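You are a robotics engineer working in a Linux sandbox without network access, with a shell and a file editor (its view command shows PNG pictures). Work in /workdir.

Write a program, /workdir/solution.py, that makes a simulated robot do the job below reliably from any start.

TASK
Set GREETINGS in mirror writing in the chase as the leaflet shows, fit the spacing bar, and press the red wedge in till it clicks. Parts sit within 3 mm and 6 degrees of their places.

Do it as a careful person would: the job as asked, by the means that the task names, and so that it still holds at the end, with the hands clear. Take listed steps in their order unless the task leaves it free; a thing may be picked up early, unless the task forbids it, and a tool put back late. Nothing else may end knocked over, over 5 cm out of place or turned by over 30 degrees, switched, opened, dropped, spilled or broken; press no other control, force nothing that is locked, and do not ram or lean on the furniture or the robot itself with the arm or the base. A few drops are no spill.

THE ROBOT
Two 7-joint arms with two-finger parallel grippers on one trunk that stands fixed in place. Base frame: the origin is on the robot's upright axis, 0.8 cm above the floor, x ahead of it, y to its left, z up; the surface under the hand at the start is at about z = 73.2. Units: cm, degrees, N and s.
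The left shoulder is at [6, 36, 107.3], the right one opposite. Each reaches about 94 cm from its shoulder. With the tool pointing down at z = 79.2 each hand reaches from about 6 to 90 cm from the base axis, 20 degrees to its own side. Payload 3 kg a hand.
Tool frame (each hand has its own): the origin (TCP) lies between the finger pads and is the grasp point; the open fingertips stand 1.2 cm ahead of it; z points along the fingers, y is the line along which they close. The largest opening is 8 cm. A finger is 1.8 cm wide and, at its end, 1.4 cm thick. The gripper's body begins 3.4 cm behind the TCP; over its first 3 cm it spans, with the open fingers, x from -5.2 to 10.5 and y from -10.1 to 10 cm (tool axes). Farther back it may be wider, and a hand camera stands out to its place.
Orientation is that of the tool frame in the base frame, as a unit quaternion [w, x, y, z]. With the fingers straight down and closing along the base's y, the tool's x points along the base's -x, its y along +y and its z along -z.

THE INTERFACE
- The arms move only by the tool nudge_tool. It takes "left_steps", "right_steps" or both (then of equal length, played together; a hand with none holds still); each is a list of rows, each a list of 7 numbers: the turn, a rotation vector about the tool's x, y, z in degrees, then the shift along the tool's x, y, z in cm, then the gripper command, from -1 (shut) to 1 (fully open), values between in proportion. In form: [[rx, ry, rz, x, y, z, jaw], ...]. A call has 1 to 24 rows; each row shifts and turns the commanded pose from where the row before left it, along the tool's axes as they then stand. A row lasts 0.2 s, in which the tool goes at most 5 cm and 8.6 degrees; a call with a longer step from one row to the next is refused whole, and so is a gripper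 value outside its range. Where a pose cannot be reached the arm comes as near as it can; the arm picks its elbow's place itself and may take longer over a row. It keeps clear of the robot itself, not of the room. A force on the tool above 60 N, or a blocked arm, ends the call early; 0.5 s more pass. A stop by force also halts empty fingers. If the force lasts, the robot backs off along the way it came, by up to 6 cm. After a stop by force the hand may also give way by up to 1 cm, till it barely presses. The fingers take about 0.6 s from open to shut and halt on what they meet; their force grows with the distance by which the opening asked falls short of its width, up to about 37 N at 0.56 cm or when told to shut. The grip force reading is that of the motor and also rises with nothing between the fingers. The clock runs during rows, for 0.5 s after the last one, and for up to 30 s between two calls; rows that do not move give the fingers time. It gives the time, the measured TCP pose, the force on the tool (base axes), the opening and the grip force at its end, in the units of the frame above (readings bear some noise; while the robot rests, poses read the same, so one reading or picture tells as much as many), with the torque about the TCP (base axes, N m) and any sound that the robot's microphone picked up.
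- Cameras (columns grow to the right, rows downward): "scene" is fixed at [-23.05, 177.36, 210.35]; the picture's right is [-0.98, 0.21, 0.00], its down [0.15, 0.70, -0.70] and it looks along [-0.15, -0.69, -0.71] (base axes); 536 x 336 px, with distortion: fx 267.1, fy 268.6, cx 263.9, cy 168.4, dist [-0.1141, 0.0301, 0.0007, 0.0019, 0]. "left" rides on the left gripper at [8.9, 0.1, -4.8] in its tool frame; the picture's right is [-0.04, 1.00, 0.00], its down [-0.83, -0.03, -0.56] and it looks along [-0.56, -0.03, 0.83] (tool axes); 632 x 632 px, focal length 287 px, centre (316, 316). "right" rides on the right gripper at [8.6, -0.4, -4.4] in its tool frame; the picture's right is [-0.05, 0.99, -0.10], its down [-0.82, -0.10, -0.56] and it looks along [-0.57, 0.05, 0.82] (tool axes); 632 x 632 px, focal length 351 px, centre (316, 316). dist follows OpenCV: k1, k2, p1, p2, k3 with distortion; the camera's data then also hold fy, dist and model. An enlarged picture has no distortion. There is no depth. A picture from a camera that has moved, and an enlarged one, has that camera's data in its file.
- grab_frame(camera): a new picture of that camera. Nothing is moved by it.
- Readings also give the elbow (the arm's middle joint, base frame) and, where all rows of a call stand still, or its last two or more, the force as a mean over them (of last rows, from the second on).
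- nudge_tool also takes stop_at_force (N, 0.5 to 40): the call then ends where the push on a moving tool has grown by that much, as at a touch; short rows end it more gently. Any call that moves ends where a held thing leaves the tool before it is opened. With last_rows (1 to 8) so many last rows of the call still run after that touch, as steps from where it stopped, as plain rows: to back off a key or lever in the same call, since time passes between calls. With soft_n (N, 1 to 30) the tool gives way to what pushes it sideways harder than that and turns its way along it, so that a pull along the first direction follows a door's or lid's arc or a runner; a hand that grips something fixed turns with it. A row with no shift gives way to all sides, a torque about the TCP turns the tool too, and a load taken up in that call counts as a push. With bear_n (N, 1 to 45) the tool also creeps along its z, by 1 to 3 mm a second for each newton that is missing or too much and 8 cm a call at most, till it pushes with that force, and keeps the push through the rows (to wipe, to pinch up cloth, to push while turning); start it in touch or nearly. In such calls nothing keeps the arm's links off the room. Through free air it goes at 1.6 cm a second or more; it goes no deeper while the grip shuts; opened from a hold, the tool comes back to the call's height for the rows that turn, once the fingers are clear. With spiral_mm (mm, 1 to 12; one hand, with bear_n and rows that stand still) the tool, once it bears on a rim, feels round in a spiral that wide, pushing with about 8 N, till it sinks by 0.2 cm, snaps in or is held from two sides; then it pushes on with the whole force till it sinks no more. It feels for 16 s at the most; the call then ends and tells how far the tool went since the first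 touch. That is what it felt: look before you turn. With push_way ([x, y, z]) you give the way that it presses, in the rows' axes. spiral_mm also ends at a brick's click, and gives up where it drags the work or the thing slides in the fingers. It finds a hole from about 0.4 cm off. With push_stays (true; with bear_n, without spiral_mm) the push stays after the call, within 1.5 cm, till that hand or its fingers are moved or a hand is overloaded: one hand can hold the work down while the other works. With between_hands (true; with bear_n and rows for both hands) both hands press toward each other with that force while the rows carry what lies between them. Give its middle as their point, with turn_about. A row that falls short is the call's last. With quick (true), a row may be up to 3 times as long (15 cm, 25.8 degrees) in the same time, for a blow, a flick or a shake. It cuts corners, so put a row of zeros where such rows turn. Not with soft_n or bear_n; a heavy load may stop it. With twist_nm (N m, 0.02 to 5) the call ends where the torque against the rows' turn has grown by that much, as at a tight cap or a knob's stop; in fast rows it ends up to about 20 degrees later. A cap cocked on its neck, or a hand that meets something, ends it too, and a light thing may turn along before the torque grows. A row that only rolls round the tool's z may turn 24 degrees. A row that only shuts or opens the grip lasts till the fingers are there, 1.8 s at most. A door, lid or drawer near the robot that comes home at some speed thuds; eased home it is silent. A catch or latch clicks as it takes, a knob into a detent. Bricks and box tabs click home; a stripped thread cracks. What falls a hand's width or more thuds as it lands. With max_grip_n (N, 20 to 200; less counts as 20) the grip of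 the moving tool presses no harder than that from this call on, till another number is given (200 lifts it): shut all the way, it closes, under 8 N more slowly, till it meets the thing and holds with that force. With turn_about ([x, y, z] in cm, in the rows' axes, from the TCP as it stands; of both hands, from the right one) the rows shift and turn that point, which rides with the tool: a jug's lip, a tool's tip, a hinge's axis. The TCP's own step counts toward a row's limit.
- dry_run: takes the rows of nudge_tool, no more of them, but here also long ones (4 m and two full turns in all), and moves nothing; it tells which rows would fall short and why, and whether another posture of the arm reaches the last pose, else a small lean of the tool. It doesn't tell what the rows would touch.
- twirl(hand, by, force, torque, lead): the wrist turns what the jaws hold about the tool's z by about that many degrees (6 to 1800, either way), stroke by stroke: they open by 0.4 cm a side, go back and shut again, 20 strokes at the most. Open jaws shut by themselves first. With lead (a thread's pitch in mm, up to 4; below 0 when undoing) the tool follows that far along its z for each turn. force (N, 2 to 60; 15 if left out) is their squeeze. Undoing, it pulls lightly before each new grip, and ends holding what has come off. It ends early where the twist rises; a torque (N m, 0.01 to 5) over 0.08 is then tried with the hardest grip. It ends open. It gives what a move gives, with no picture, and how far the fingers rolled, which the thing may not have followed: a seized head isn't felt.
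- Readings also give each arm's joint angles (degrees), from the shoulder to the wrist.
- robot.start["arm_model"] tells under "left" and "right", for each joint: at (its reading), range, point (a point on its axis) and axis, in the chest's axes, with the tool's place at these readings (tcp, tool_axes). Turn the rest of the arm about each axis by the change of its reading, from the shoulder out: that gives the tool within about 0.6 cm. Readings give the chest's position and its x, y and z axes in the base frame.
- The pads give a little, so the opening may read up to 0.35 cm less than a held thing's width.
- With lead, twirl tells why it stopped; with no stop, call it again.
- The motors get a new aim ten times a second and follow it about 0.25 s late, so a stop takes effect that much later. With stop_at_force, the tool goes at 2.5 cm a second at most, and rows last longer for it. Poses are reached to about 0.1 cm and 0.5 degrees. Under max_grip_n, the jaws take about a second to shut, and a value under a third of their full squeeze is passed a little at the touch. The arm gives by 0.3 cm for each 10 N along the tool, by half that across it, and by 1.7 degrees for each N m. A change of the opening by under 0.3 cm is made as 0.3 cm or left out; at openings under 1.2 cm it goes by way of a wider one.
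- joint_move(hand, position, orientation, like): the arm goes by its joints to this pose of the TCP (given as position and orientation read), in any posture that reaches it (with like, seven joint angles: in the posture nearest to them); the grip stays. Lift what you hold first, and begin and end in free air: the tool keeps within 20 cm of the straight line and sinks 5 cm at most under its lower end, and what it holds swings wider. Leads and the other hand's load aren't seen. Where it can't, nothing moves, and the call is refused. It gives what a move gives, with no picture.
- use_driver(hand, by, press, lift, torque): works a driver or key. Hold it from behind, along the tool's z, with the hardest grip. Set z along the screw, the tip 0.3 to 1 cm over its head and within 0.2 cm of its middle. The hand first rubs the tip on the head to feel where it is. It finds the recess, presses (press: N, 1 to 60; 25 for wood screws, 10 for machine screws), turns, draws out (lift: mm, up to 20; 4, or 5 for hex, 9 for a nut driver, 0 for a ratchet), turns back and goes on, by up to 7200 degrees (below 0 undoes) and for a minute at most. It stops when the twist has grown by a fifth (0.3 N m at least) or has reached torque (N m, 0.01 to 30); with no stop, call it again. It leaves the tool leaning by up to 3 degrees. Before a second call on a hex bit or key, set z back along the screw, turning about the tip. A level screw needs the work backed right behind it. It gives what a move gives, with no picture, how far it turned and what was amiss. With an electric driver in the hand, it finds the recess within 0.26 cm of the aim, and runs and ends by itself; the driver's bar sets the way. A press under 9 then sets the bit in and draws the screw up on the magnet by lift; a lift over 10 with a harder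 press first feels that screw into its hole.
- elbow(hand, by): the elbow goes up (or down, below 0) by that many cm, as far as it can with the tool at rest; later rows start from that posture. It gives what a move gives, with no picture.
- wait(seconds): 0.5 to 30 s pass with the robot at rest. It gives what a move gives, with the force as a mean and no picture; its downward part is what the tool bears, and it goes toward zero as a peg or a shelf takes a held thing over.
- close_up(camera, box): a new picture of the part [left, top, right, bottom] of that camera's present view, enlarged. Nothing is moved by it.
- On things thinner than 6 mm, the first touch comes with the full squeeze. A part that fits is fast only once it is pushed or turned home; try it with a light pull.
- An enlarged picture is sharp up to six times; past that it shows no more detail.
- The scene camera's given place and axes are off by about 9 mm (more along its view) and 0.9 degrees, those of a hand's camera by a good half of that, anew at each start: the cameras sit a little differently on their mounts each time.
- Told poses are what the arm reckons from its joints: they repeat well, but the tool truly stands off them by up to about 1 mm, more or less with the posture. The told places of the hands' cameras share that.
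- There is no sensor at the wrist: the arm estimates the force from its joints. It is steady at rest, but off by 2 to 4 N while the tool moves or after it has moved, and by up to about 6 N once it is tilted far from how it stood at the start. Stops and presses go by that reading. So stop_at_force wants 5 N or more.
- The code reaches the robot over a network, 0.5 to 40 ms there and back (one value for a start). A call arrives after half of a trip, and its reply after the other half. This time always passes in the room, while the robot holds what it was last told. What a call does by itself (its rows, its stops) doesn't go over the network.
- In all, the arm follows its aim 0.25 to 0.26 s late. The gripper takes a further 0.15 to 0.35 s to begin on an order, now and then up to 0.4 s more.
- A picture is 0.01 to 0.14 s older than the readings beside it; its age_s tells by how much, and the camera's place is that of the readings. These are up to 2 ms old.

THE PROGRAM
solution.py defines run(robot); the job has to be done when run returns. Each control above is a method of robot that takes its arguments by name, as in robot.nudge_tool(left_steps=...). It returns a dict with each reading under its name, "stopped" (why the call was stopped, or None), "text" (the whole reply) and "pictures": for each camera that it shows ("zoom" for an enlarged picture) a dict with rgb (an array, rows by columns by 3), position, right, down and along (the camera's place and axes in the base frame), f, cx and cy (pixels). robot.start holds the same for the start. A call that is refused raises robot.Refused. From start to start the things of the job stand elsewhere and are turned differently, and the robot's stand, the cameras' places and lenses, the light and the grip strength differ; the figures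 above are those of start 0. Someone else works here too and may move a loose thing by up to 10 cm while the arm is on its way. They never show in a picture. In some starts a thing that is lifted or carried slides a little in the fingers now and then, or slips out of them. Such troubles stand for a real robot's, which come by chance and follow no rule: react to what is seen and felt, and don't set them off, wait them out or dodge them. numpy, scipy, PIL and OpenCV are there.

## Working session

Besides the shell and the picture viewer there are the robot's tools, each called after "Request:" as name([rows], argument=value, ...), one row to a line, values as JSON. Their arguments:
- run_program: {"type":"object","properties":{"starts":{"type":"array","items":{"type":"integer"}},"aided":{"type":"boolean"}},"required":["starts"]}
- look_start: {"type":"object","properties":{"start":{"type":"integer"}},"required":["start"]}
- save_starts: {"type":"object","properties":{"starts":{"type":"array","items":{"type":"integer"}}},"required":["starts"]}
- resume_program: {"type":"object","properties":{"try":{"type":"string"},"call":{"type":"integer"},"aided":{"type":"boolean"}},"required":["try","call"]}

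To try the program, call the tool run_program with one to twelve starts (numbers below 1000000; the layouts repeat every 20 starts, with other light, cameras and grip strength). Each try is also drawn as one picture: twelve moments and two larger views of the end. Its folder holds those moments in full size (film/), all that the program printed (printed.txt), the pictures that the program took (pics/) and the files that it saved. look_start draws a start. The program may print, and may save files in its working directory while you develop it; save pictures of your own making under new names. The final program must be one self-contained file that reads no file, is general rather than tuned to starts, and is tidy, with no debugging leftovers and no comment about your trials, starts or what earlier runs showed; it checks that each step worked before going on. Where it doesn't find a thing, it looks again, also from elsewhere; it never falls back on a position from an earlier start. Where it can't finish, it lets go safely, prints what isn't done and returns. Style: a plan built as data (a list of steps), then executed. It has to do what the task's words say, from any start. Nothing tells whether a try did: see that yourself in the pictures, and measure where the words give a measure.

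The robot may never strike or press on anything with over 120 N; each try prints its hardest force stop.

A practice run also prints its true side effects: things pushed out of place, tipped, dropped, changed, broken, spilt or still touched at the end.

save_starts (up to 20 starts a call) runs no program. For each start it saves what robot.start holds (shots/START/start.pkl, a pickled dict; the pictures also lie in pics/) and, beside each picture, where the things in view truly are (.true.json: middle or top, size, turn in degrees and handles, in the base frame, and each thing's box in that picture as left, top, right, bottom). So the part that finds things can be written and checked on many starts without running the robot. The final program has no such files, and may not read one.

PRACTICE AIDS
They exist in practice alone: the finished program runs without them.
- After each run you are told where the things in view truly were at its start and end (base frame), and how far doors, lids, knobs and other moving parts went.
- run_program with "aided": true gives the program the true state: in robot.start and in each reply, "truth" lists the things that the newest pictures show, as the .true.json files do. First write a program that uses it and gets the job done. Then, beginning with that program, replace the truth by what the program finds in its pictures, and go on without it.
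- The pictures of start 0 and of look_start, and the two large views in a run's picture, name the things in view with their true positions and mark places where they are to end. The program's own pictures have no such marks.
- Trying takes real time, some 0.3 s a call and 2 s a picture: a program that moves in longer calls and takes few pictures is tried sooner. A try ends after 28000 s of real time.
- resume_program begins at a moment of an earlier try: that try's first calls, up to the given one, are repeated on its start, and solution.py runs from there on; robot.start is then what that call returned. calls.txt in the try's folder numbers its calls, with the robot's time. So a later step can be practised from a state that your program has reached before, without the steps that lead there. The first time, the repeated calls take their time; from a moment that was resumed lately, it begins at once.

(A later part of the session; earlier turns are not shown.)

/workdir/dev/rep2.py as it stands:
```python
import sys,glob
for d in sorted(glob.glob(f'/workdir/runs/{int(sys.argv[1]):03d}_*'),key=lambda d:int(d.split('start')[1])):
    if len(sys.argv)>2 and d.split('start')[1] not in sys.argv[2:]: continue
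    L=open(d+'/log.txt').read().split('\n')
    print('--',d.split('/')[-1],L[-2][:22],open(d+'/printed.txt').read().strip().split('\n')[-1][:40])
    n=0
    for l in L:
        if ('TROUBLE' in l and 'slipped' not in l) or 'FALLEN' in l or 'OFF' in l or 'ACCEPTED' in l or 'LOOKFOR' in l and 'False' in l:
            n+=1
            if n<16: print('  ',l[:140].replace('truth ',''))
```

Request:
run_program(starts=[76,77,78,79,64,71], aided=true)

```text
start 76: the program ran to its end; ended at 940 s after 514 calls; force stops 0; side effects: none; picture: runs/019_start76/film.png
truly, at the start (base frame, cm): type chase middle [67.9, -20.6, 74.4], turned -83.0 degrees; letter g block middle [56.1, 0.4, 75.0], turned 58.0 degrees; letter r block middle [63.2, 10.0, 75.0], turned 167.0 degrees; letter e block middle [62.7, 1.0, 75.0], turned -74.0 degrees; letter e block middle [57.9, 6.0, 75.0], turned -174.0 degrees; letter t block middle [63.8, 5.0, 75.0], turned 111.0 degrees; letter i block middle [69.5, -0.8, 75.0], turned 0.0 degrees; letter n block middle [70.5, 11.2, 75.0], turned -20.0 degrees; letter g block middle [64.9, 15.4, 75.0], turned 148.0 degrees; letter s block middle [55.8, 15.1, 75.0], turned -143.0 degrees; spacing bar middle [71.1, -47.9, 74.9], turned -162.0 degrees; red wedge middle [64.4, -45.6, 74.9], turned -69.0 degrees; letter o block middle [57.1, 10.5, 75.1], turned -91.0 degrees; letter l block middle [70.6, 15.8, 75.0], turned -93.0 degrees; type tray middle [63.8, 7.7, 73.9], turned -91.0 degrees; letter a block middle [70.5, 4.9, 75.0], turned 92.0 degrees
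truly, at the end (base frame, cm): type chase middle [67.9, -20.6, 74.4], turned -83.0 degrees; letter g block middle [68.1, -30.3, 75.4], turned -83.0 degrees; letter r block middle [67.8, -27.8, 75.4], turned -83.0 degrees; letter e block middle [67.6, -25.6, 75.4], turned -83.0 degrees; letter e block middle [67.3, -23.5, 75.4], turned -83.0 degrees; letter t block middle [67.1, -21.4, 75.4], turned -83.0 degrees; letter i block middle [66.9, -19.7, 75.4], turned -83.0 degrees; letter n block middle [66.7, -17.8, 75.4], turned -83.0 degrees; letter g block middle [66.3, -15.1, 75.4], turned -83.0 degrees; letter s block middle [66.1, -12.7, 75.4], turned -83.0 degrees; spacing bar middle [69.6, -20.5, 75.2], turned -83.0 degrees; red wedge middle [65.9, -10.7, 75.3], turned -82.0 degrees; furniture tray middle [68.9, -45.7, 73.9], turned -70.0 degrees; letter o block middle [57.1, 10.5, 75.1], turned -91.0 degrees; letter l block middle [70.6, 15.8, 75.0], turned -93.0 degrees
While trying to set letter 1, G: the rows must be a list of 1 to 24 entries.
While trying to set letter 2, R: the R slipped out of the fingers.
While trying to set letter 4, E: the E slipped out of the fingers.
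While trying to set letter 7, N: the N slipped out of the fingers.
While trying to set letter 8, G: the G slipped out of the fingers.
While trying to set letter 9, S: the S slipped out of the fingers.
While trying to put the red wedge in its gap: the wedge slipped out of the fingers.
Done: the type is set, the bar is in and the wedge has clicked.

start 77: the program ran to its end; ended at 1246 s after 642 calls; force stops 0; side effects: none; picture: runs/019_start77/film.png
truly, at the start (base frame, cm): type chase middle [63.3, -10.2, 74.8], turned -96.0 degrees; letter g block middle [72.6, 25.9, 75.4], turned 12.0 degrees; letter r block middle [58.4, 17.9, 75.4], turned -150.0 degrees; letter e block middle [66.7, 28.2, 75.4], turned 59.0 degrees; letter e block middle [63.6, 32.2, 75.4], turned -92.0 degrees; letter t block middle [65.0, 18.8, 75.4], turned -93.0 degrees; letter i block middle [71.2, 13.9, 75.4], turned -116.0 degrees; letter n block middle [60.9, 22.7, 75.4], turned 49.0 degrees; letter g block middle [69.0, 33.6, 75.4], turned 127.0 degrees; letter s block middle [66.1, 23.1, 75.4], turned -117.0 degrees; spacing bar middle [62.9, -37.8, 75.2], turned 172.0 degrees; red wedge middle [63.1, -32.7, 75.3], turned -125.0 degrees; furniture tray middle [64.1, -35.8, 74.3], turned -94.0 degrees; letter o block middle [60.6, 28.9, 75.5], turned -102.0 degrees; type leaflet middle [90.1, -7.8, 87.2], turned -91.0 degrees; type tray middle [66.7, 24.9, 74.3], turned -102.0 degrees
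truly, at the end (base frame, cm): type chase middle [63.4, -10.2, 74.8], turned -97.0 degrees; letter g block middle [61.4, -19.3, 75.8], turned -97.0 degrees; letter r block middle [61.7, -16.9, 75.8], turned -97.0 degrees; letter e block middle [62.0, -14.8, 75.8], turned -97.0 degrees; letter e block middle [62.2, -12.8, 75.8], turned -97.0 degrees; letter t block middle [62.4, -10.8, 75.8], turned -97.0 degrees; letter i block middle [62.6, -9.2, 75.8], turned -97.0 degrees; letter n block middle [62.8, -7.3, 75.8], turned -97.0 degrees; letter g block middle [63.1, -4.7, 75.8], turned -97.0 degrees; letter s block middle [63.4, -2.3, 75.8], turned -97.0 degrees; spacing bar middle [64.9, -10.4, 75.6], turned 83.0 degrees; red wedge middle [63.6, -0.4, 75.7], turned -97.0 degrees; letter o block middle [60.6, 28.9, 75.5], turned -102.0 degrees; furniture tray middle [64.1, -35.8, 74.3], turned -94.0 degrees; type tray middle [66.8, 24.9, 74.3], turned -102.0 degrees; red t-shirt middle [63.7, -69.2, 77.8], its own corners (two of the hem, then the upper outer ends) [[62.4, -65.9, 74.5], [61.0, -68.2, 74.5], [65.4, -76.8, 74.4], [57.2, -59.2, 74.4]], the middle of its top edge [66.9, -64.1, 74.5], 20% lying open
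While trying to set letter 1, G: the G slipped out of the fingers.
While trying to set letter 2, R: the R slipped out of the fingers.
While trying to set letter 3, E: the E slipped out of the fingers.
While trying to set letter 4, E: the E slipped out of the fingers.
While trying to set letter 5, T: the T slipped out of the fingers.
While trying to set letter 6, I: the I slipped out of the fingers.
While trying to set letter 8, G: the G slipped out of the fingers.
While trying to put the red wedge in its gap: the wedge slipped out of the fingers.
Done: the type is set, the bar is in and the wedge has clicked.

start 78: the program ran to its end; ended at 834 s after 371 calls; force stops 0; side effects: none; picture: runs/019_start78/film.png
truly, at the start (base frame, cm): type chase middle [65.7, -22.7, 75.6], turned -87.0 degrees; letter g block middle [75.0, 13.6, 76.2], turned -8.0 degrees; letter r block middle [69.5, 15.8, 76.2], turned -37.0 degrees; letter e block middle [62.3, 10.1, 76.2], turned -22.0 degrees; letter e block middle [64.5, 20.2, 76.2], turned -147.0 degrees; letter t block middle [70.6, 7.4, 76.2], turned -160.0 degrees; letter i block middle [75.7, 0.2, 76.2], turned -73.0 degrees; letter n block middle [69.1, 21.9, 76.2], turned 23.0 degrees; letter g block middle [62.3, 4.3, 76.2], turned -30.0 degrees; letter s block middle [68.3, 3.3, 76.2], turned 81.0 degrees; spacing bar middle [66.9, -49.2, 76.1], turned -160.0 degrees; red wedge middle [65.5, -45.5, 76.1], turned 98.0 degrees; letter o block middle [63.5, 15.5, 76.2], turned -95.0 degrees; type tray middle [70.0, 11.9, 75.1], turned -95.0 degrees; letter l block middle [77.5, 20.5, 76.3], turned -97.0 degrees; letter a block middle [76.5, 8.3, 76.2], turned 88.0 degrees
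truly, at the end (base frame, cm): type chase middle [65.7, -22.7, 75.6], turned -87.0 degrees; letter g block middle [75.0, 13.6, 76.2], turned -8.0 degrees; letter r block middle [65.3, -29.8, 76.6], turned -87.0 degrees; letter e block middle [65.2, -27.5, 76.6], turned -86.0 degrees; letter e block middle [65.0, -25.5, 76.6], turned -86.0 degrees; letter t block middle [68.6, -5.3, 75.8], turned 161.0 degrees; letter i block middle [75.7, 0.2, 76.2], turned -73.0 degrees; letter n block middle [69.0, 21.9, 76.2], turned 23.0 degrees; letter g block middle [65.4, -32.2, 76.6], turned -87.0 degrees; letter s block middle [68.3, 3.3, 76.2], turned 81.0 degrees; spacing bar middle [66.9, -49.2, 76.1], turned -160.0 degrees; red wedge middle [65.5, -45.5, 76.1], turned 98.0 degrees; furniture tray middle [67.5, -47.6, 75.1], turned -75.0 degrees; letter o block middle [63.5, 15.5, 76.2], turned -95.0 degrees
While trying to set letter 5, T: the T slipped out of the fingers.
While trying to set letter 5, T: not to be found: T.
While trying to set letter 5, T: the right hand fell short of its pose.
While trying to set letter 5, T: the right hand fell short of its pose.
While trying to set letter 5, T: the right hand fell short of its pose.
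While trying to set letter 5, T: neither hand can get a grip on the T.
While trying to set letter 5, T: neither hand can get a grip on the T.
While trying to set letter 5, T: neither hand can get a grip on the T.
Not done: set letter 5, T; set letter 6, I; set letter 7, N; set letter 8, G; set letter 9, S; fit the spacing bar; put the red wedge in its gap; press the wedge in till it clicks; put back any spare letter that was moved; check that every part sits in its place; take the hands clear.

start 79: the program ran to its end; ended at 823 s after 458 calls; force stops 0; side effects: none; picture: runs/019_start79/film.png
truly, at the start (base frame, cm): type chase middle [63.1, -19.3, 75.3], turned -65.0 degrees; letter g block middle [77.4, 18.2, 76.0], turned -34.0 degrees; letter r block middle [72.3, 21.0, 76.0], turned -87.0 degrees; letter e block middle [74.1, 5.6, 76.0], turned 21.0 degrees; letter e block middle [70.7, 11.7, 76.0], turned -155.0 degrees; letter t block middle [66.4, 22.3, 76.0], turned -115.0 degrees; letter i block middle [80.5, 6.9, 76.0], turned -119.0 degrees; letter n block middle [64.6, 4.9, 76.0], turned 120.0 degrees; letter g block middle [66.1, 9.7, 76.0], turned -105.0 degrees; letter s block middle [71.1, 16.3, 76.0], turned 94.0 degrees; spacing bar middle [59.7, -46.4, 75.8], turned 156.0 degrees; red wedge middle [60.9, -39.9, 75.9], turned -8.0 degrees; letter o block middle [65.5, 16.6, 76.0], turned -88.0 degrees; type tray middle [72.7, 14.0, 74.8], turned -88.0 degrees; furniture tray middle [60.8, -43.9, 74.8], turned -114.0 degrees; type leaflet middle [91.1, -25.2, 87.7], turned -103.0 degrees
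truly, at the end (base frame, cm): type chase middle [63.1, -19.3, 75.3], turned -65.0 degrees; letter g block middle [59.8, -14.3, 76.4], turned -65.0 degrees; letter r block middle [65.3, -26.3, 76.4], turned -65.0 degrees; letter e block middle [64.3, -24.2, 76.4], turned -65.0 degrees; letter e block middle [63.5, -22.3, 76.4], turned -65.0 degrees; letter t block middle [62.6, -20.3, 76.4], turned -65.0 degrees; letter i block middle [61.8, -18.7, 76.4], turned 115.0 degrees; letter n block middle [61.0, -16.9, 76.4], turned -65.0 degrees; letter g block middle [66.3, -28.6, 76.4], turned -65.0 degrees; letter s block middle [58.8, -12.0, 76.4], turned -65.0 degrees; spacing bar middle [64.6, -18.6, 76.2], turned 114.0 degrees; red wedge middle [58.0, -10.2, 76.3], turned -65.0 degrees; furniture tray middle [60.8, -43.9, 74.8], turned -114.0 degrees; red t-shirt middle [51.8, -79.3, 78.3], its own corners (two of the hem, then the upper outer ends) [[51.3, -75.8, 75.0], [49.4, -77.7, 75.0], [51.8, -87.1, 75.0], [47.7, -68.1, 74.9]], the middle of its top edge [56.0, -75.0, 75.0], 20% lying open; letter o block middle [65.5, 16.6, 76.0], turned -88.0 degrees; shirt basket middle [51.4, -79.2, 77.0], turned -103.0 degrees
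While trying to set letter 2, R: the R slipped out of the fingers.
While trying to set letter 3, E: the E slipped out of the fingers.
While trying to set letter 4, E: the E slipped out of the fingers.
While trying to set letter 8, G: the G slipped out of the fingers.
Done: the type is set, the bar is in and the wedge has clicked.

start 64: the program ran to its end; ended at 1181 s after 644 calls; force stops 0; side effects: none; picture: runs/019_start64/film.png
truly, at the start (base frame, cm): type chase middle [78.0, -19.3, 74.7], turned -82.0 degrees; letter g block middle [62.2, 25.4, 75.4], turned -43.0 degrees; letter r block middle [70.0, 14.6, 75.4], turned 152.0 degrees; letter e block middle [58.3, 21.0, 75.4], turned -106.0 degrees; letter e block middle [63.1, 12.4, 75.4], turned 31.0 degrees; letter t block middle [66.7, 21.2, 75.4], turned -112.0 degrees; letter i block middle [79.3, 12.8, 75.4], turned 164.0 degrees; letter n block middle [73.4, 24.4, 75.4], turned -20.0 degrees; letter g block middle [65.3, 6.4, 75.4], turned -76.0 degrees; letter s block middle [70.6, 7.2, 75.4], turned -96.0 degrees; spacing bar middle [76.6, -45.5, 75.2], turned -171.0 degrees; red wedge middle [71.6, -38.7, 75.2], turned 85.0 degrees; furniture tray middle [76.6, -43.4, 74.2], turned -89.0 degrees; letter l block middle [69.8, 28.1, 75.4], turned -63.0 degrees; letter o block middle [59.9, 15.5, 75.4], turned -61.0 degrees; type tray middle [67.8, 16.4, 74.2], turned -61.0 degrees
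truly, at the end (base frame, cm): type chase middle [78.0, -19.3, 74.7], turned -82.0 degrees; letter g block middle [76.3, -13.6, 75.8], turned -82.0 degrees; letter r block middle [78.1, -26.8, 75.8], turned -82.0 degrees; letter e block middle [77.8, -24.5, 75.8], turned -82.0 degrees; letter e block middle [77.5, -22.4, 75.8], turned -82.0 degrees; letter t block middle [77.2, -20.2, 75.8], turned -82.0 degrees; letter i block middle [77.0, -18.4, 75.8], turned 98.0 degrees; letter n block middle [76.7, -16.4, 75.8], turned -82.0 degrees; letter g block middle [78.5, -29.4, 75.8], turned -82.0 degrees; letter s block middle [76.0, -11.0, 75.8], turned -82.0 degrees; spacing bar middle [79.8, -19.1, 75.6], turned -82.0 degrees; red wedge middle [75.7, -9.0, 75.6], turned 98.0 degrees; letter l block middle [69.8, 28.1, 75.4], turned -63.0 degrees; letter o block middle [59.9, 15.5, 75.4], turned -61.0 degrees; furniture tray middle [76.6, -43.2, 74.2], turned -90.0 degrees; type tray middle [67.8, 16.4, 74.2], turned -61.0 degrees
While trying to set letter 2, R: the R slipped out of the fingers.
While trying to set letter 3, E: the rows must be a list of 1 to 24 entries.
While trying to set letter 4, E: the E slipped out of the fingers.
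While trying to set letter 5, T: the T slipped out of the fingers.
While trying to set letter 6, I: the I slipped out of the fingers.
While trying to set letter 7, N: the N slipped out of the fingers.
While trying to set letter 8, G: the G slipped out of the fingers.
While trying to put the red wedge in its gap: the wedge slipped out of the fingers.
Done: the type is set, the bar is in and the wedge has clicked.

start 71: the program ran to its end; ended at 888 s after 530 calls; force stops 0; side effects: none; picture: runs/019_start71/film.png
truly, at the start (base frame, cm): type chase middle [63.6, -5.5, 75.5], turned -75.0 degrees; letter g block middle [56.3, 22.5, 76.1], turned 153.0 degrees; letter r block middle [64.1, 27.5, 76.1], turned 99.0 degrees; letter e block middle [64.5, 17.7, 76.1], turned 36.0 degrees; letter e block middle [55.0, 35.7, 76.1], turned 162.0 degrees; letter t block middle [70.8, 31.1, 76.1], turned 105.0 degrees; letter i block middle [71.0, 20.8, 76.1], turned 100.0 degrees; letter n block middle [58.1, 17.1, 76.1], turned -9.0 degrees; letter g block middle [60.2, 38.4, 76.1], turned 73.0 degrees; letter s block middle [61.7, 32.1, 76.1], turned 130.0 degrees; spacing bar middle [71.2, -33.7, 76.0], turned -142.0 degrees; red wedge middle [64.4, -31.2, 76.0], turned 133.0 degrees; letter o block middle [55.4, 30.3, 76.1], turned -81.0 degrees; type tray middle [63.3, 28.3, 75.0], turned -81.0 degrees; letter l block middle [69.1, 38.7, 76.2], turned -83.0 degrees; letter a block middle [71.1, 26.4, 76.2], turned 102.0 degrees
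truly, at the end (base frame, cm): type chase middle [63.7, -5.4, 75.5], turned -75.0 degrees; letter g block middle [65.4, -15.3, 76.6], turned -75.0 degrees; letter r block middle [64.7, -12.8, 76.6], turned -75.0 degrees; letter e block middle [63.5, -8.5, 76.6], turned -75.0 degrees; letter e block middle [64.1, -10.5, 76.6], turned -75.0 degrees; letter t block middle [62.9, -6.4, 76.6], turned -75.0 degrees; letter i block middle [62.5, -4.7, 76.6], turned 105.0 degrees; letter n block middle [61.9, -2.7, 76.6], turned -75.0 degrees; letter g block middle [61.2, 0.0, 76.6], turned -75.0 degrees; letter s block middle [60.5, 2.5, 76.6], turned -75.0 degrees; spacing bar middle [65.3, -5.0, 76.4], turned -75.0 degrees; red wedge middle [60.0, 4.4, 76.5], turned 105.0 degrees; letter o block middle [55.4, 30.3, 76.1], turned -81.0 degrees; letter l block middle [69.1, 38.7, 76.2], turned -83.0 degrees; type tray middle [63.3, 28.3, 75.0], turned -81.0 degrees; furniture tray middle [70.0, -32.3, 75.0], turned -62.0 degrees
While trying to set letter 3, E: the E slipped out of the fingers.
While trying to set letter 5, T: the rows must be a list of 1 to 24 entries.
While trying to set letter 7, N: the N slipped out of the fingers.
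Done: the type is set, the bar is in and the wedge has clicked.
```

```bash
cd /workdir; python3 dev/rep2.py 19
```

```text
-- 019_start64 1181s #644 cpu 382.965 Done: the type is set, the bar is in and
   120s #62   LOOKFOR S False [70.53  7.35 76.45]
   234s #136   FALLEN R 4 [ 73.74 -20.78   2.97] lie 0 moved 3.1 err [-0.06  0.02 -0.13] 0.1 tilt 0
   390s #231   FALLEN E 4 [60.12 -4.46  1.17] lie 0 moved 1.6 err [-0.08 -0.06 -0.04] 0.4 tilt 0
   521s #299   FALLEN T 4 [ 77.28 -18.88   1.94] lie 1 moved 0.4 err [-0.12  0.02 -0.16] -0.4 tilt 0
   630s #353   FALLEN I 4 [76.52 10.09  1.6 ] lie 0 moved 3.4 err [-0.08 -0.01 -0.1 ] 179.7 tilt 0
   768s #424   FALLEN N 4 [67.14 13.95  1.65] lie 0 moved 4.8 err [-0.06 -0.05 -0.05] 0.3 tilt 0
   885s #482   FALLEN G 4 [59.67  0.35  1.18] lie 0 moved 4.0 err [-0.03 -0.05 -0.02] -0.6 tilt 0
   940s #495   FALLEN G 4 [53.49  6.29  1.23] lie 1 moved 8.6 err [-0.01 -0.01  0.03] -0.3 tilt 0
   1090s #583   LOOKFOR wedge False [ 76.54 -45.4   77.05]
-- 019_start71 888s #530 cpu 221.3220 Done: the type is set, the bar is in and
   209s #121   FALLEN E 4 [58.26 18.61  1.46] lie 0 moved 7.0 err [-0.04  0.01  0.  ] 0.1 tilt 0
   476s #289   FALLEN N 4 [62.25  2.46  1.68] lie 179 moved 4.3 err [ 0.15  0.06 -0.28] 179.6 tilt 0
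   594s #344   LOOKFOR N False [50.32 -1.93 77.41]
   611s #353   FALLEN N 4 [50.21 -1.92  1.09] lie 180 moved 0.1 err [ 0.11  0.08 -0.07] -0.1 tilt 180
-- 019_start76 940s #514 cpu 328.2752 Done: the type is set, the bar is in and
   182s #114   FALLEN R 4 [ 67.53 -12.07   1.9 ] lie 1 moved 2.8 err [ 0.03  0.03 -0.07] 0.4 tilt 0
   316s #187   FALLEN E 4 [57.93  4.74  1.54] lie 0 moved 5.5 err [ 0.03  0.04 -0.04] 0.6 tilt 0
   488s #284   FALLEN N 4 [ 66.93 -16.51   1.9 ] lie 0 moved 0.3 err [ 0.03 -0.01 -0.08] -0.2 tilt 0
   590s #334   FALLEN G 4 [ 66.45 -11.77   1.93] lie 0 moved 2.4 err [ 0.05  0.03 -0.04] 0.2 tilt 0
   693s #384   FALLEN S 4 [55.77  6.42  1.61] lie 0 moved 3.4 err [0.07 0.02 0.04] 0.1 tilt 0
   831s #457   FALLEN wedge 4 [ 65.88 -10.56   2.46] lie 31 moved 0.2 err [-0.02 -0.06 -0.01] -0.3 tilt 32
-- 019_start77 1246s #642 cpu 435.430 Done: the type is set, the bar is in and
   166s #91   FALLEN G 4 [52.1  -4.32  1.17] lie 1 moved 4.8 err [-0.   -0.02  0.02] -0.3 tilt 0
   276s #143   FALLEN R 4 [ 62.25 -16.77   1.93] lie 0 moved 0.7 err [-0.05  0.03 -0.03] 0.3 tilt 0
   385s #195   FALLEN E 4 [62.22 25.35  1.51] lie 90 moved 3.2 err [-0.08  0.05  0.06] 79.1 tilt 90
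   536s #265   FALLEN E 4 [59.16  9.15  1.14] lie 179 moved 3.3 err [ -3.04 -16.15  -1.31] -155.6 tilt 90
   697s #351   FALLEN T 4 [62.78 -9.94  1.88] lie 0 moved 0.0 err [-0.02  0.06 -0.07] -0.5 tilt 0
   795s #398   LOOKFOR I False [52.51 -3.21 76.43]
   818s #410   FALLEN I 4 None err [-16.89 -11.81   0.34] -23.5 tilt 0
   990s #504   FALLEN G 4 [53.96 -3.96  1.16] lie 0 moved 1.6 err [-0.04  0.04  0.01] 0.4 tilt 0
   1155s #598   FALLEN wedge 4 [ 63.17 -10.54   3.95] lie 0 moved 3.4 err [-0.03  0.06 -0.  ] 179.0 tilt 0
-- 019_start78 834s #371 cpu 330.9819 Not done: set letter 5, T; set letter 6,
   274s #180   FALLEN T 4 None err [-0.06  1.06  3.82] 66.9 tilt 180
   464s #246 TROUBLE not to be found: T
   488s #261   FALLEN T 4 None err [-0.06  1.06  3.82] 66.9 tilt 180
   562s #278 TROUBLE the right hand fell short of its pose
   584s #293   FALLEN T 4 None err [-0.06  1.06  3.82] 66.9 tilt 180
   659s #310 TROUBLE the right hand fell short of its pose
   681s #325   FALLEN T 4 None err [-0.06  1.06  3.82] 66.9 tilt 180
   758s #342 TROUBLE the right hand fell short of its pose
   780s #357   FALLEN T 4 [77.55 -0.39  0.22] lie 115 moved 9.8 err [ 8.95  4.91 -0.92] -32.8 tilt 180
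   780s #357 TROUBLE neither hand can get a grip on the T
   818s #363 TROUBLE neither hand can get a grip on the T
   826s #369 TROUBLE neither hand can get a grip on the T
-- 019_start79 823s #458 cpu 234.1751 Done: the type is set, the bar is in and
   199s #115   FALLEN R 4 [ 65.26 -25.22   1.93] lie 0 moved 0.1 err [-0.04  0.08 -0.04] -0.5 tilt 0
   298s #166   FALLEN E 4 [73.08  1.13  1.63] lie 18 moved 4.9 err [-0.02  0.03 -0.05] -0.1 tilt 18
   417s #222   FALLEN E 4 [53.92 -0.38  1.12] lie 0 moved 0.5 err [ 0.02  0.02 -0.06] 0.4 tilt 0
   642s #352   FALLEN G 4 [54.85  0.55  1.16] lie 0 moved 1.0 err [-0.05 -0.05 -0.02] 0.5 tilt 0
```

```bash
cd /workdir && wc -l src/*.py && cat src/1_*.py
```

```text
  268 src/1_shapes.py
  382 src/2_vision.py
  215 src/3_arm.py
  313 src/4_bench.py
  229 src/5_grasps.py
  327 src/6_skills.py
   62 src/7_plan.py
 1796 total
"""Sets GREETINGS in mirror writing in the chase, fits the spacing bar and presses the wedge home.

Lengths are in cm, angles in degrees, poses are 4 x 4 matrices in the base frame. A part's own frame lies in
the middle of its top face, with x along the line of type, y toward the head of the letters and z up.
"""
import itertools
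import re
from dataclasses import dataclass, replace

import cv2
import numpy as np
from scipy import fft, ndimage
from scipy.spatial.transform import Rotation

WORD = "GREETINGS"
KINDS = (*WORD, "bar", "wedge")
BAR, WEDGE = KINDS.index("bar"), KINDS.index("wedge")
UP = np.array([0.0, 0.0, 1.0])


# ---------------------------------------------------------------- geometry

def shift(x=0.0, y=0.0, z=0.0):
    pose = np.eye(4)
    pose[:3, 3] = x, y, z
    return pose


def turn(x=0.0, y=0.0, z=0.0):
    pose = np.eye(4)
    pose[:3, :3] = cv2.Rodrigues(np.radians([x, y, z]))[0]
    return pose


def frame(axes, origin):
    left, _, right = np.linalg.svd(axes)
    pose = shift(*origin)
    pose[:3, :3] = left @ right
    return pose


def inverse(pose):
    return np.linalg.inv(pose)


def apply(pose, points):
    return np.asarray(points, float) @ pose[:3, :3].T + pose[:3, 3]


def unit(vectors):
    return vectors / np.linalg.norm(vectors, axis=-1, keepdims=True)


def rotation_of(pose):
    return Rotation.from_matrix(pose[:3, :3]).as_rotvec(degrees=True)


def yaw_of(pose):
    return np.degrees(np.arctan2(pose[1, 0], pose[0, 0]))


def levelled(pose):
    return shift(*pose[:3, 3]) @ turn(z=yaw_of(pose))


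def wrapped(angle, middle=0.0):
    return (angle - middle + 180) % 360 - 180 + middle


def raised(pose, height):
    return shift(z=height) @ pose


def apart(first, second):
    """The distance and the angle between two poses."""
    step = inverse(first) @ second
    return np.linalg.norm(step[:3, 3]), np.linalg.norm(rotation_of(step))


@dataclass
class Box:
    pose: np.ndarray
    half: np.ndarray

    @classmethod
    def spanning(cls, pose, corner, opposite):
        corner, opposite = np.array(corner, float), np.array(opposite, float)
        return cls(pose @ shift(*(corner + opposite) / 2), abs(opposite - corner) / 2)

    def grown(self, margin):
        return Box(self.pose, self.half + margin)

    def distance(self, points):
        """Signed distance of points from the box, below zero inside it."""
        over = abs(apply(inverse(self.pose), points)) - self.half
        return np.linalg.norm(np.maximum(over, 0), axis=-1) + np.minimum(over.max(-1), 0)

    def hides(self, eye, points):
        """Which points the box covers for a camera at eye."""
        inward = inverse(self.pose)
        eye = apply(inward, eye)
        rays = apply(inward, points) - eye + 1e-9
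        first, second = (-self.half - eye) / rays, (self.half - eye) / rays
        enter, leave = np.minimum(first, second).max(-1), np.maximum(first, second).min(-1)
        return (enter < leave) & (enter < 1) & (leave > 0)

    def skin(self, spacing):
        """Points all over the box's faces."""
        ticks = [np.linspace(-1, 1, int(np.ceil(2 * half / spacing)) + 1) for half in self.half]
        grid = np.stack(np.meshgrid(*ticks), -1).reshape(-1, 3)
        return apply(self.pose, grid[abs(grid).max(1) == 1] * self.half)


# ---------------------------------------------------------------- shapes of the parts, at nominal size

BLOCK_DEPTH, BLOCK_HEIGHT, RELIEF = 3.4, 2.35, 0.32
POCKET_LENGTH, POCKET_WIDTH, POCKET_DEPTH = 22.6, 5.3, 1.0
LETTER_GAP, TRAY_FLOOR = 0.016, 0.4

# Block width and the mirrored face's outlines in tenths of a millimetre, with the ink on the left.
TYPEFACE = {
    "A": (3.1, "145,-155 145,-89 130,-89 69,155 -66,155 -130,-89 -145,-89 -145,-155 2,-155 2,-89 -23,-89 -16,-58 "
               "34,-58 41,-89 18,-89 18,-155", "-7,-15 10,62 26,-15"),
    "E": (2.1, "95,-155 95,-90 81,-90 81,90 95,90 95,155 -95,155 -95,37 -33,37 -33,90 1,90 1,26 -22,26 -22,-19 "
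               "1,-19 1,-90 -33,-90 -33,-27 -95,-27 -95,-155"),
    "G": (2.7, "-30,-155 15,-155 40,-150 60,-142 78,-131 95,-114 107,-96 119,-65 125,-30 125,30 116,77 107,98 "
               "88,124 71,137 45,149 17,155 -20,155 -48,153 -84,144 -108,132 -108,39 -27,39 -26,71 -19,83 -11,88 "
               "4,88 12,85 19,76 22,58 22,-64 19,-77 7,-87 -14,-86 -22,-78 -26,-68 -26,-54 -9,-54 -9,4 -125,4 "
               "-125,-54 -109,-54 -109,-131 -80,-144"),
    "I": (1.2, "50,-155 50,-90 37,-90 37,90 50,90 50,155 -50,155 -50,90 -37,90 -37,-90 -50,-90 -50,-155"),
    "L": (1.9, "85,-155 85,-90 71,-90 71,90 85,90 85,155 -30,155 -30,90 -5,90 -5,-90 -30,-90 -30,-54 -85,-54 "
               "-85,-155"),
    "N": (2.9, "-37,-155 50,22 50,-90 36,-90 36,-155 134,-155 134,-90 119,-90 119,90 134,90 134,155 27,155 -52,-3 "
               "-52,90 -38,90 -38,155 -135,155 -135,90 -120,90 -120,-155"),
    "O": (2.8, "22,-155 49,-149 69,-141 92,-124 112,-97 126,-55 130,-22 130,22 126,55 112,97 92,124 69,141 49,149 "
               "22,155 -22,155 -49,149 -69,141 -92,124 -112,97 -126,55 -130,22 -130,-22 -126,-55 -112,-97 -92,-124 "
               "-69,-141 -49,-149 -22,-155",
          "-18,-80 -23,-66 -23,66 -18,80 -8,86 8,86 18,80 23,66 23,-66 18,-80 8,-86 -8,-86"),
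    "R": (2.5, "-21,-155 -21,-47 -15,-32 -6,-26 14,-25 14,-90 -6,-90 -6,-155 114,-155 114,-90 100,-90 100,90 114,90 "
               "114,155 -42,155 -68,147 -83,136 -94,119 -101,101 -105,77 -104,48 -96,17 -85,0 -74,-9 -92,-22 "
               "-99,-36 -102,-90 -115,-90 -115,-155", "-19,40 -19,79 -14,86 -6,90 14,90 14,25 -6,25 -14,29"),
    "S": (2.2, "98,-135 98,-59 31,-59 28,-73 19,-81 3,-81 -5,-73 -6,-61 -2,-55 9,-47 39,-36 64,-21 81,-4 92,13 "
               "100,41 100,83 96,102 87,121 66,142 46,151 25,155 -31,154 -62,146 -88,134 -88,62 -30,62 -24,75 "
               "-12,82 2,78 7,69 3,58 -6,51 -58,28 -76,14 -86,1 -98,-28 -100,-57 -98,-81 -93,-101 -81,-123 -64,-138 "
               "-44,-148 -16,-155 18,-155 62,-148"),
    "T": (2.3, "58,-155 58,-90 40,-90 40,90 57,90 57,61 105,61 105,155 -105,155 -105,61 -57,61 -57,90 -40,90 "
               "-40,-90 -58,-90 -58,-155"),
}

# Mixes of log red, green and blue that rise on leaving a face, whatever the light's colour.
WARMTH = np.array([1.0, 0.3, -1.0], np.float32)
WARM_HUE = np.array([1.0, 0.1, -1.0], np.float32)
NOT_RED = np.array([-0.7, 1.0, -0.3], np.float32)
BRIGHTNESS = np.array([1.0, 1.0, 0.5], np.float32)


class Shape:
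    """A part's size, and its edges as evenly spaced points with their directions and outward normals."""

    def __init__(self, size, edges, tone, spacing, fewest=1):
        self.size, self.tone, self.spacing = np.array(size, float), tone, spacing
        samples = []
        for start, end, outward in edges:
            count = max(fewest, round(np.linalg.norm(end - start) / spacing))
            samples += [(start + (end - start) * (k + 0.5) / count, unit(end - start), outward) for k in range(count)]
        self.points, self.tangents, self.normals = np.swapaxes(samples, 0, 1)


def loop(corners):
    """The edges of a level outline that has its inside on the left."""
    return [(start, end, np.cross(unit(end - start), UP)) for start, end in zip(corners, np.roll(corners, -1, 0))]


def rectangle(width, depth, height=0.0):
    return np.array([[1, -1, 1], [1, 1, 1], [-1, 1, 1], [-1, -1, 1]]) * [width / 2, depth / 2, height]


def prism(*levels):
    """The edges of a block that has these cross-sections, each given as width, depth and height."""
    sections = [rectangle(*level) for level in levels]
    uprights = [(top, bottom, np.sign(top) * [0, 1, 0])
                for upper, lower in zip(sections, sections[1:]) for top, bottom in zip(upper, lower)]
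    return loop(sections[0]) + uprights + loop(sections[-1])


def letter_shape(width, *outlines, solid=False):
    """The inked face alone, or with all the edges of its block, behind which anything may lie."""
    edges = prism((width, BLOCK_DEPTH, -RELIEF), (width, BLOCK_DEPTH, -BLOCK_HEIGHT)) if solid else []
    for outline in outlines:
        edges += loop(np.array([(*corner.split(","), 0) for corner in outline.split()], float) / 100)
    return Shape((width, BLOCK_DEPTH, BLOCK_HEIGHT), edges, None if solid else WARMTH, 0.12)


FRONT_PLATE = rectangle(9.0, 1.4, 0.1)[::-1] + [0, -4.2, 0]
SHAPES = {letter: letter_shape(*face) for letter, face in TYPEFACE.items()}
SHAPES["chase"] = Shape((29.0, 11.0, 1.8), loop(rectangle(29.0, 11.0)) + loop(FRONT_PLATE), WARM_HUE, 0.3)
SHAPES["bar"] = Shape((22.45, 1.8, 2.0), loop(rectangle(22.42, 1.77)), None, 0.4, 16)
SHAPES["wedge"] = Shape((1.6, 3.2, 2.1), loop(rectangle(1.6, 3.2)) + loop(rectangle(1.6, 3.2, -1.6)), NOT_RED, 0.12)
SOLIDS = SHAPES | {letter: letter_shape(*face, solid=True) for letter, face in TYPEFACE.items()}
SOLIDS["wedge"] = Shape((1.6, 3.2, 2.1), prism((1.6, 3.2, 0), (1.6, 3.2, -1.55), (1.25, 3.2, -2.1)), None, 0.12)
LETTERS = tuple(TYPEFACE)
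SPARES = tuple(letter for letter in LETTERS if letter not in WORD)
REVERSIBLE = ("I", "O", "bar", "wedge")
FACES = (turn(), turn(x=90), turn(x=-90), turn(y=90), turn(y=-90), turn(x=180))


@dataclass(eq=False)
class Part:
    """A thing on the table. A solid one, which need not be upright, is told by all its edges instead of its top."""
    kind: str
    pose: np.ndarray
    scale: float = 1.0
    solid: bool = False

    @property
    def shape(self):
        return (SOLIDS if self.solid else SHAPES)[self.kind]

    @property
    def size(self):
        return self.shape.size * self.scale

    @property
    def place(self):
        return self.pose[:3, 3]

    @property
    def box(self):
        return Box(self.pose @ shift(z=-self.size[2] / 2), self.size / 2)

    @property
    def core(self):
        return self.box.grown(-0.01)

    @property
    def outline(self):
        return apply(self.pose, self.shape.points * self.scale)

    @property
    def middle(self):
        return self.box.pose[:3, 3]

    @property
    def upper_face(self):
        """The turn, in the part's own frame, that takes z to whichever face is uppermost."""
        return max(FACES, key=lambda face: self.pose[2] @ face[:, 2])

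    @property
    def toppled(self):
        return self.upper_face is not FACES[0]

    @property
    def extent(self):
        """The size along the axes of the upper face."""
        return self.size @ abs(self.upper_face[:3, :3])

    @property
    def height(self):
        return abs(self.pose[2, :3]) @ self.size

    def settled(self):
        """The part once it lies flat on its lowest face."""
        foot = shift(z=-self.size[2] / 2) @ self.upper_face @ shift(z=-self.extent[2] / 2)
        flat = levelled(self.pose @ foot)
        flat[2, 3] = self.middle[2] - self.height / 2
        return replace(self, pose=flat @ inverse(foot), solid=self.toppled)
```

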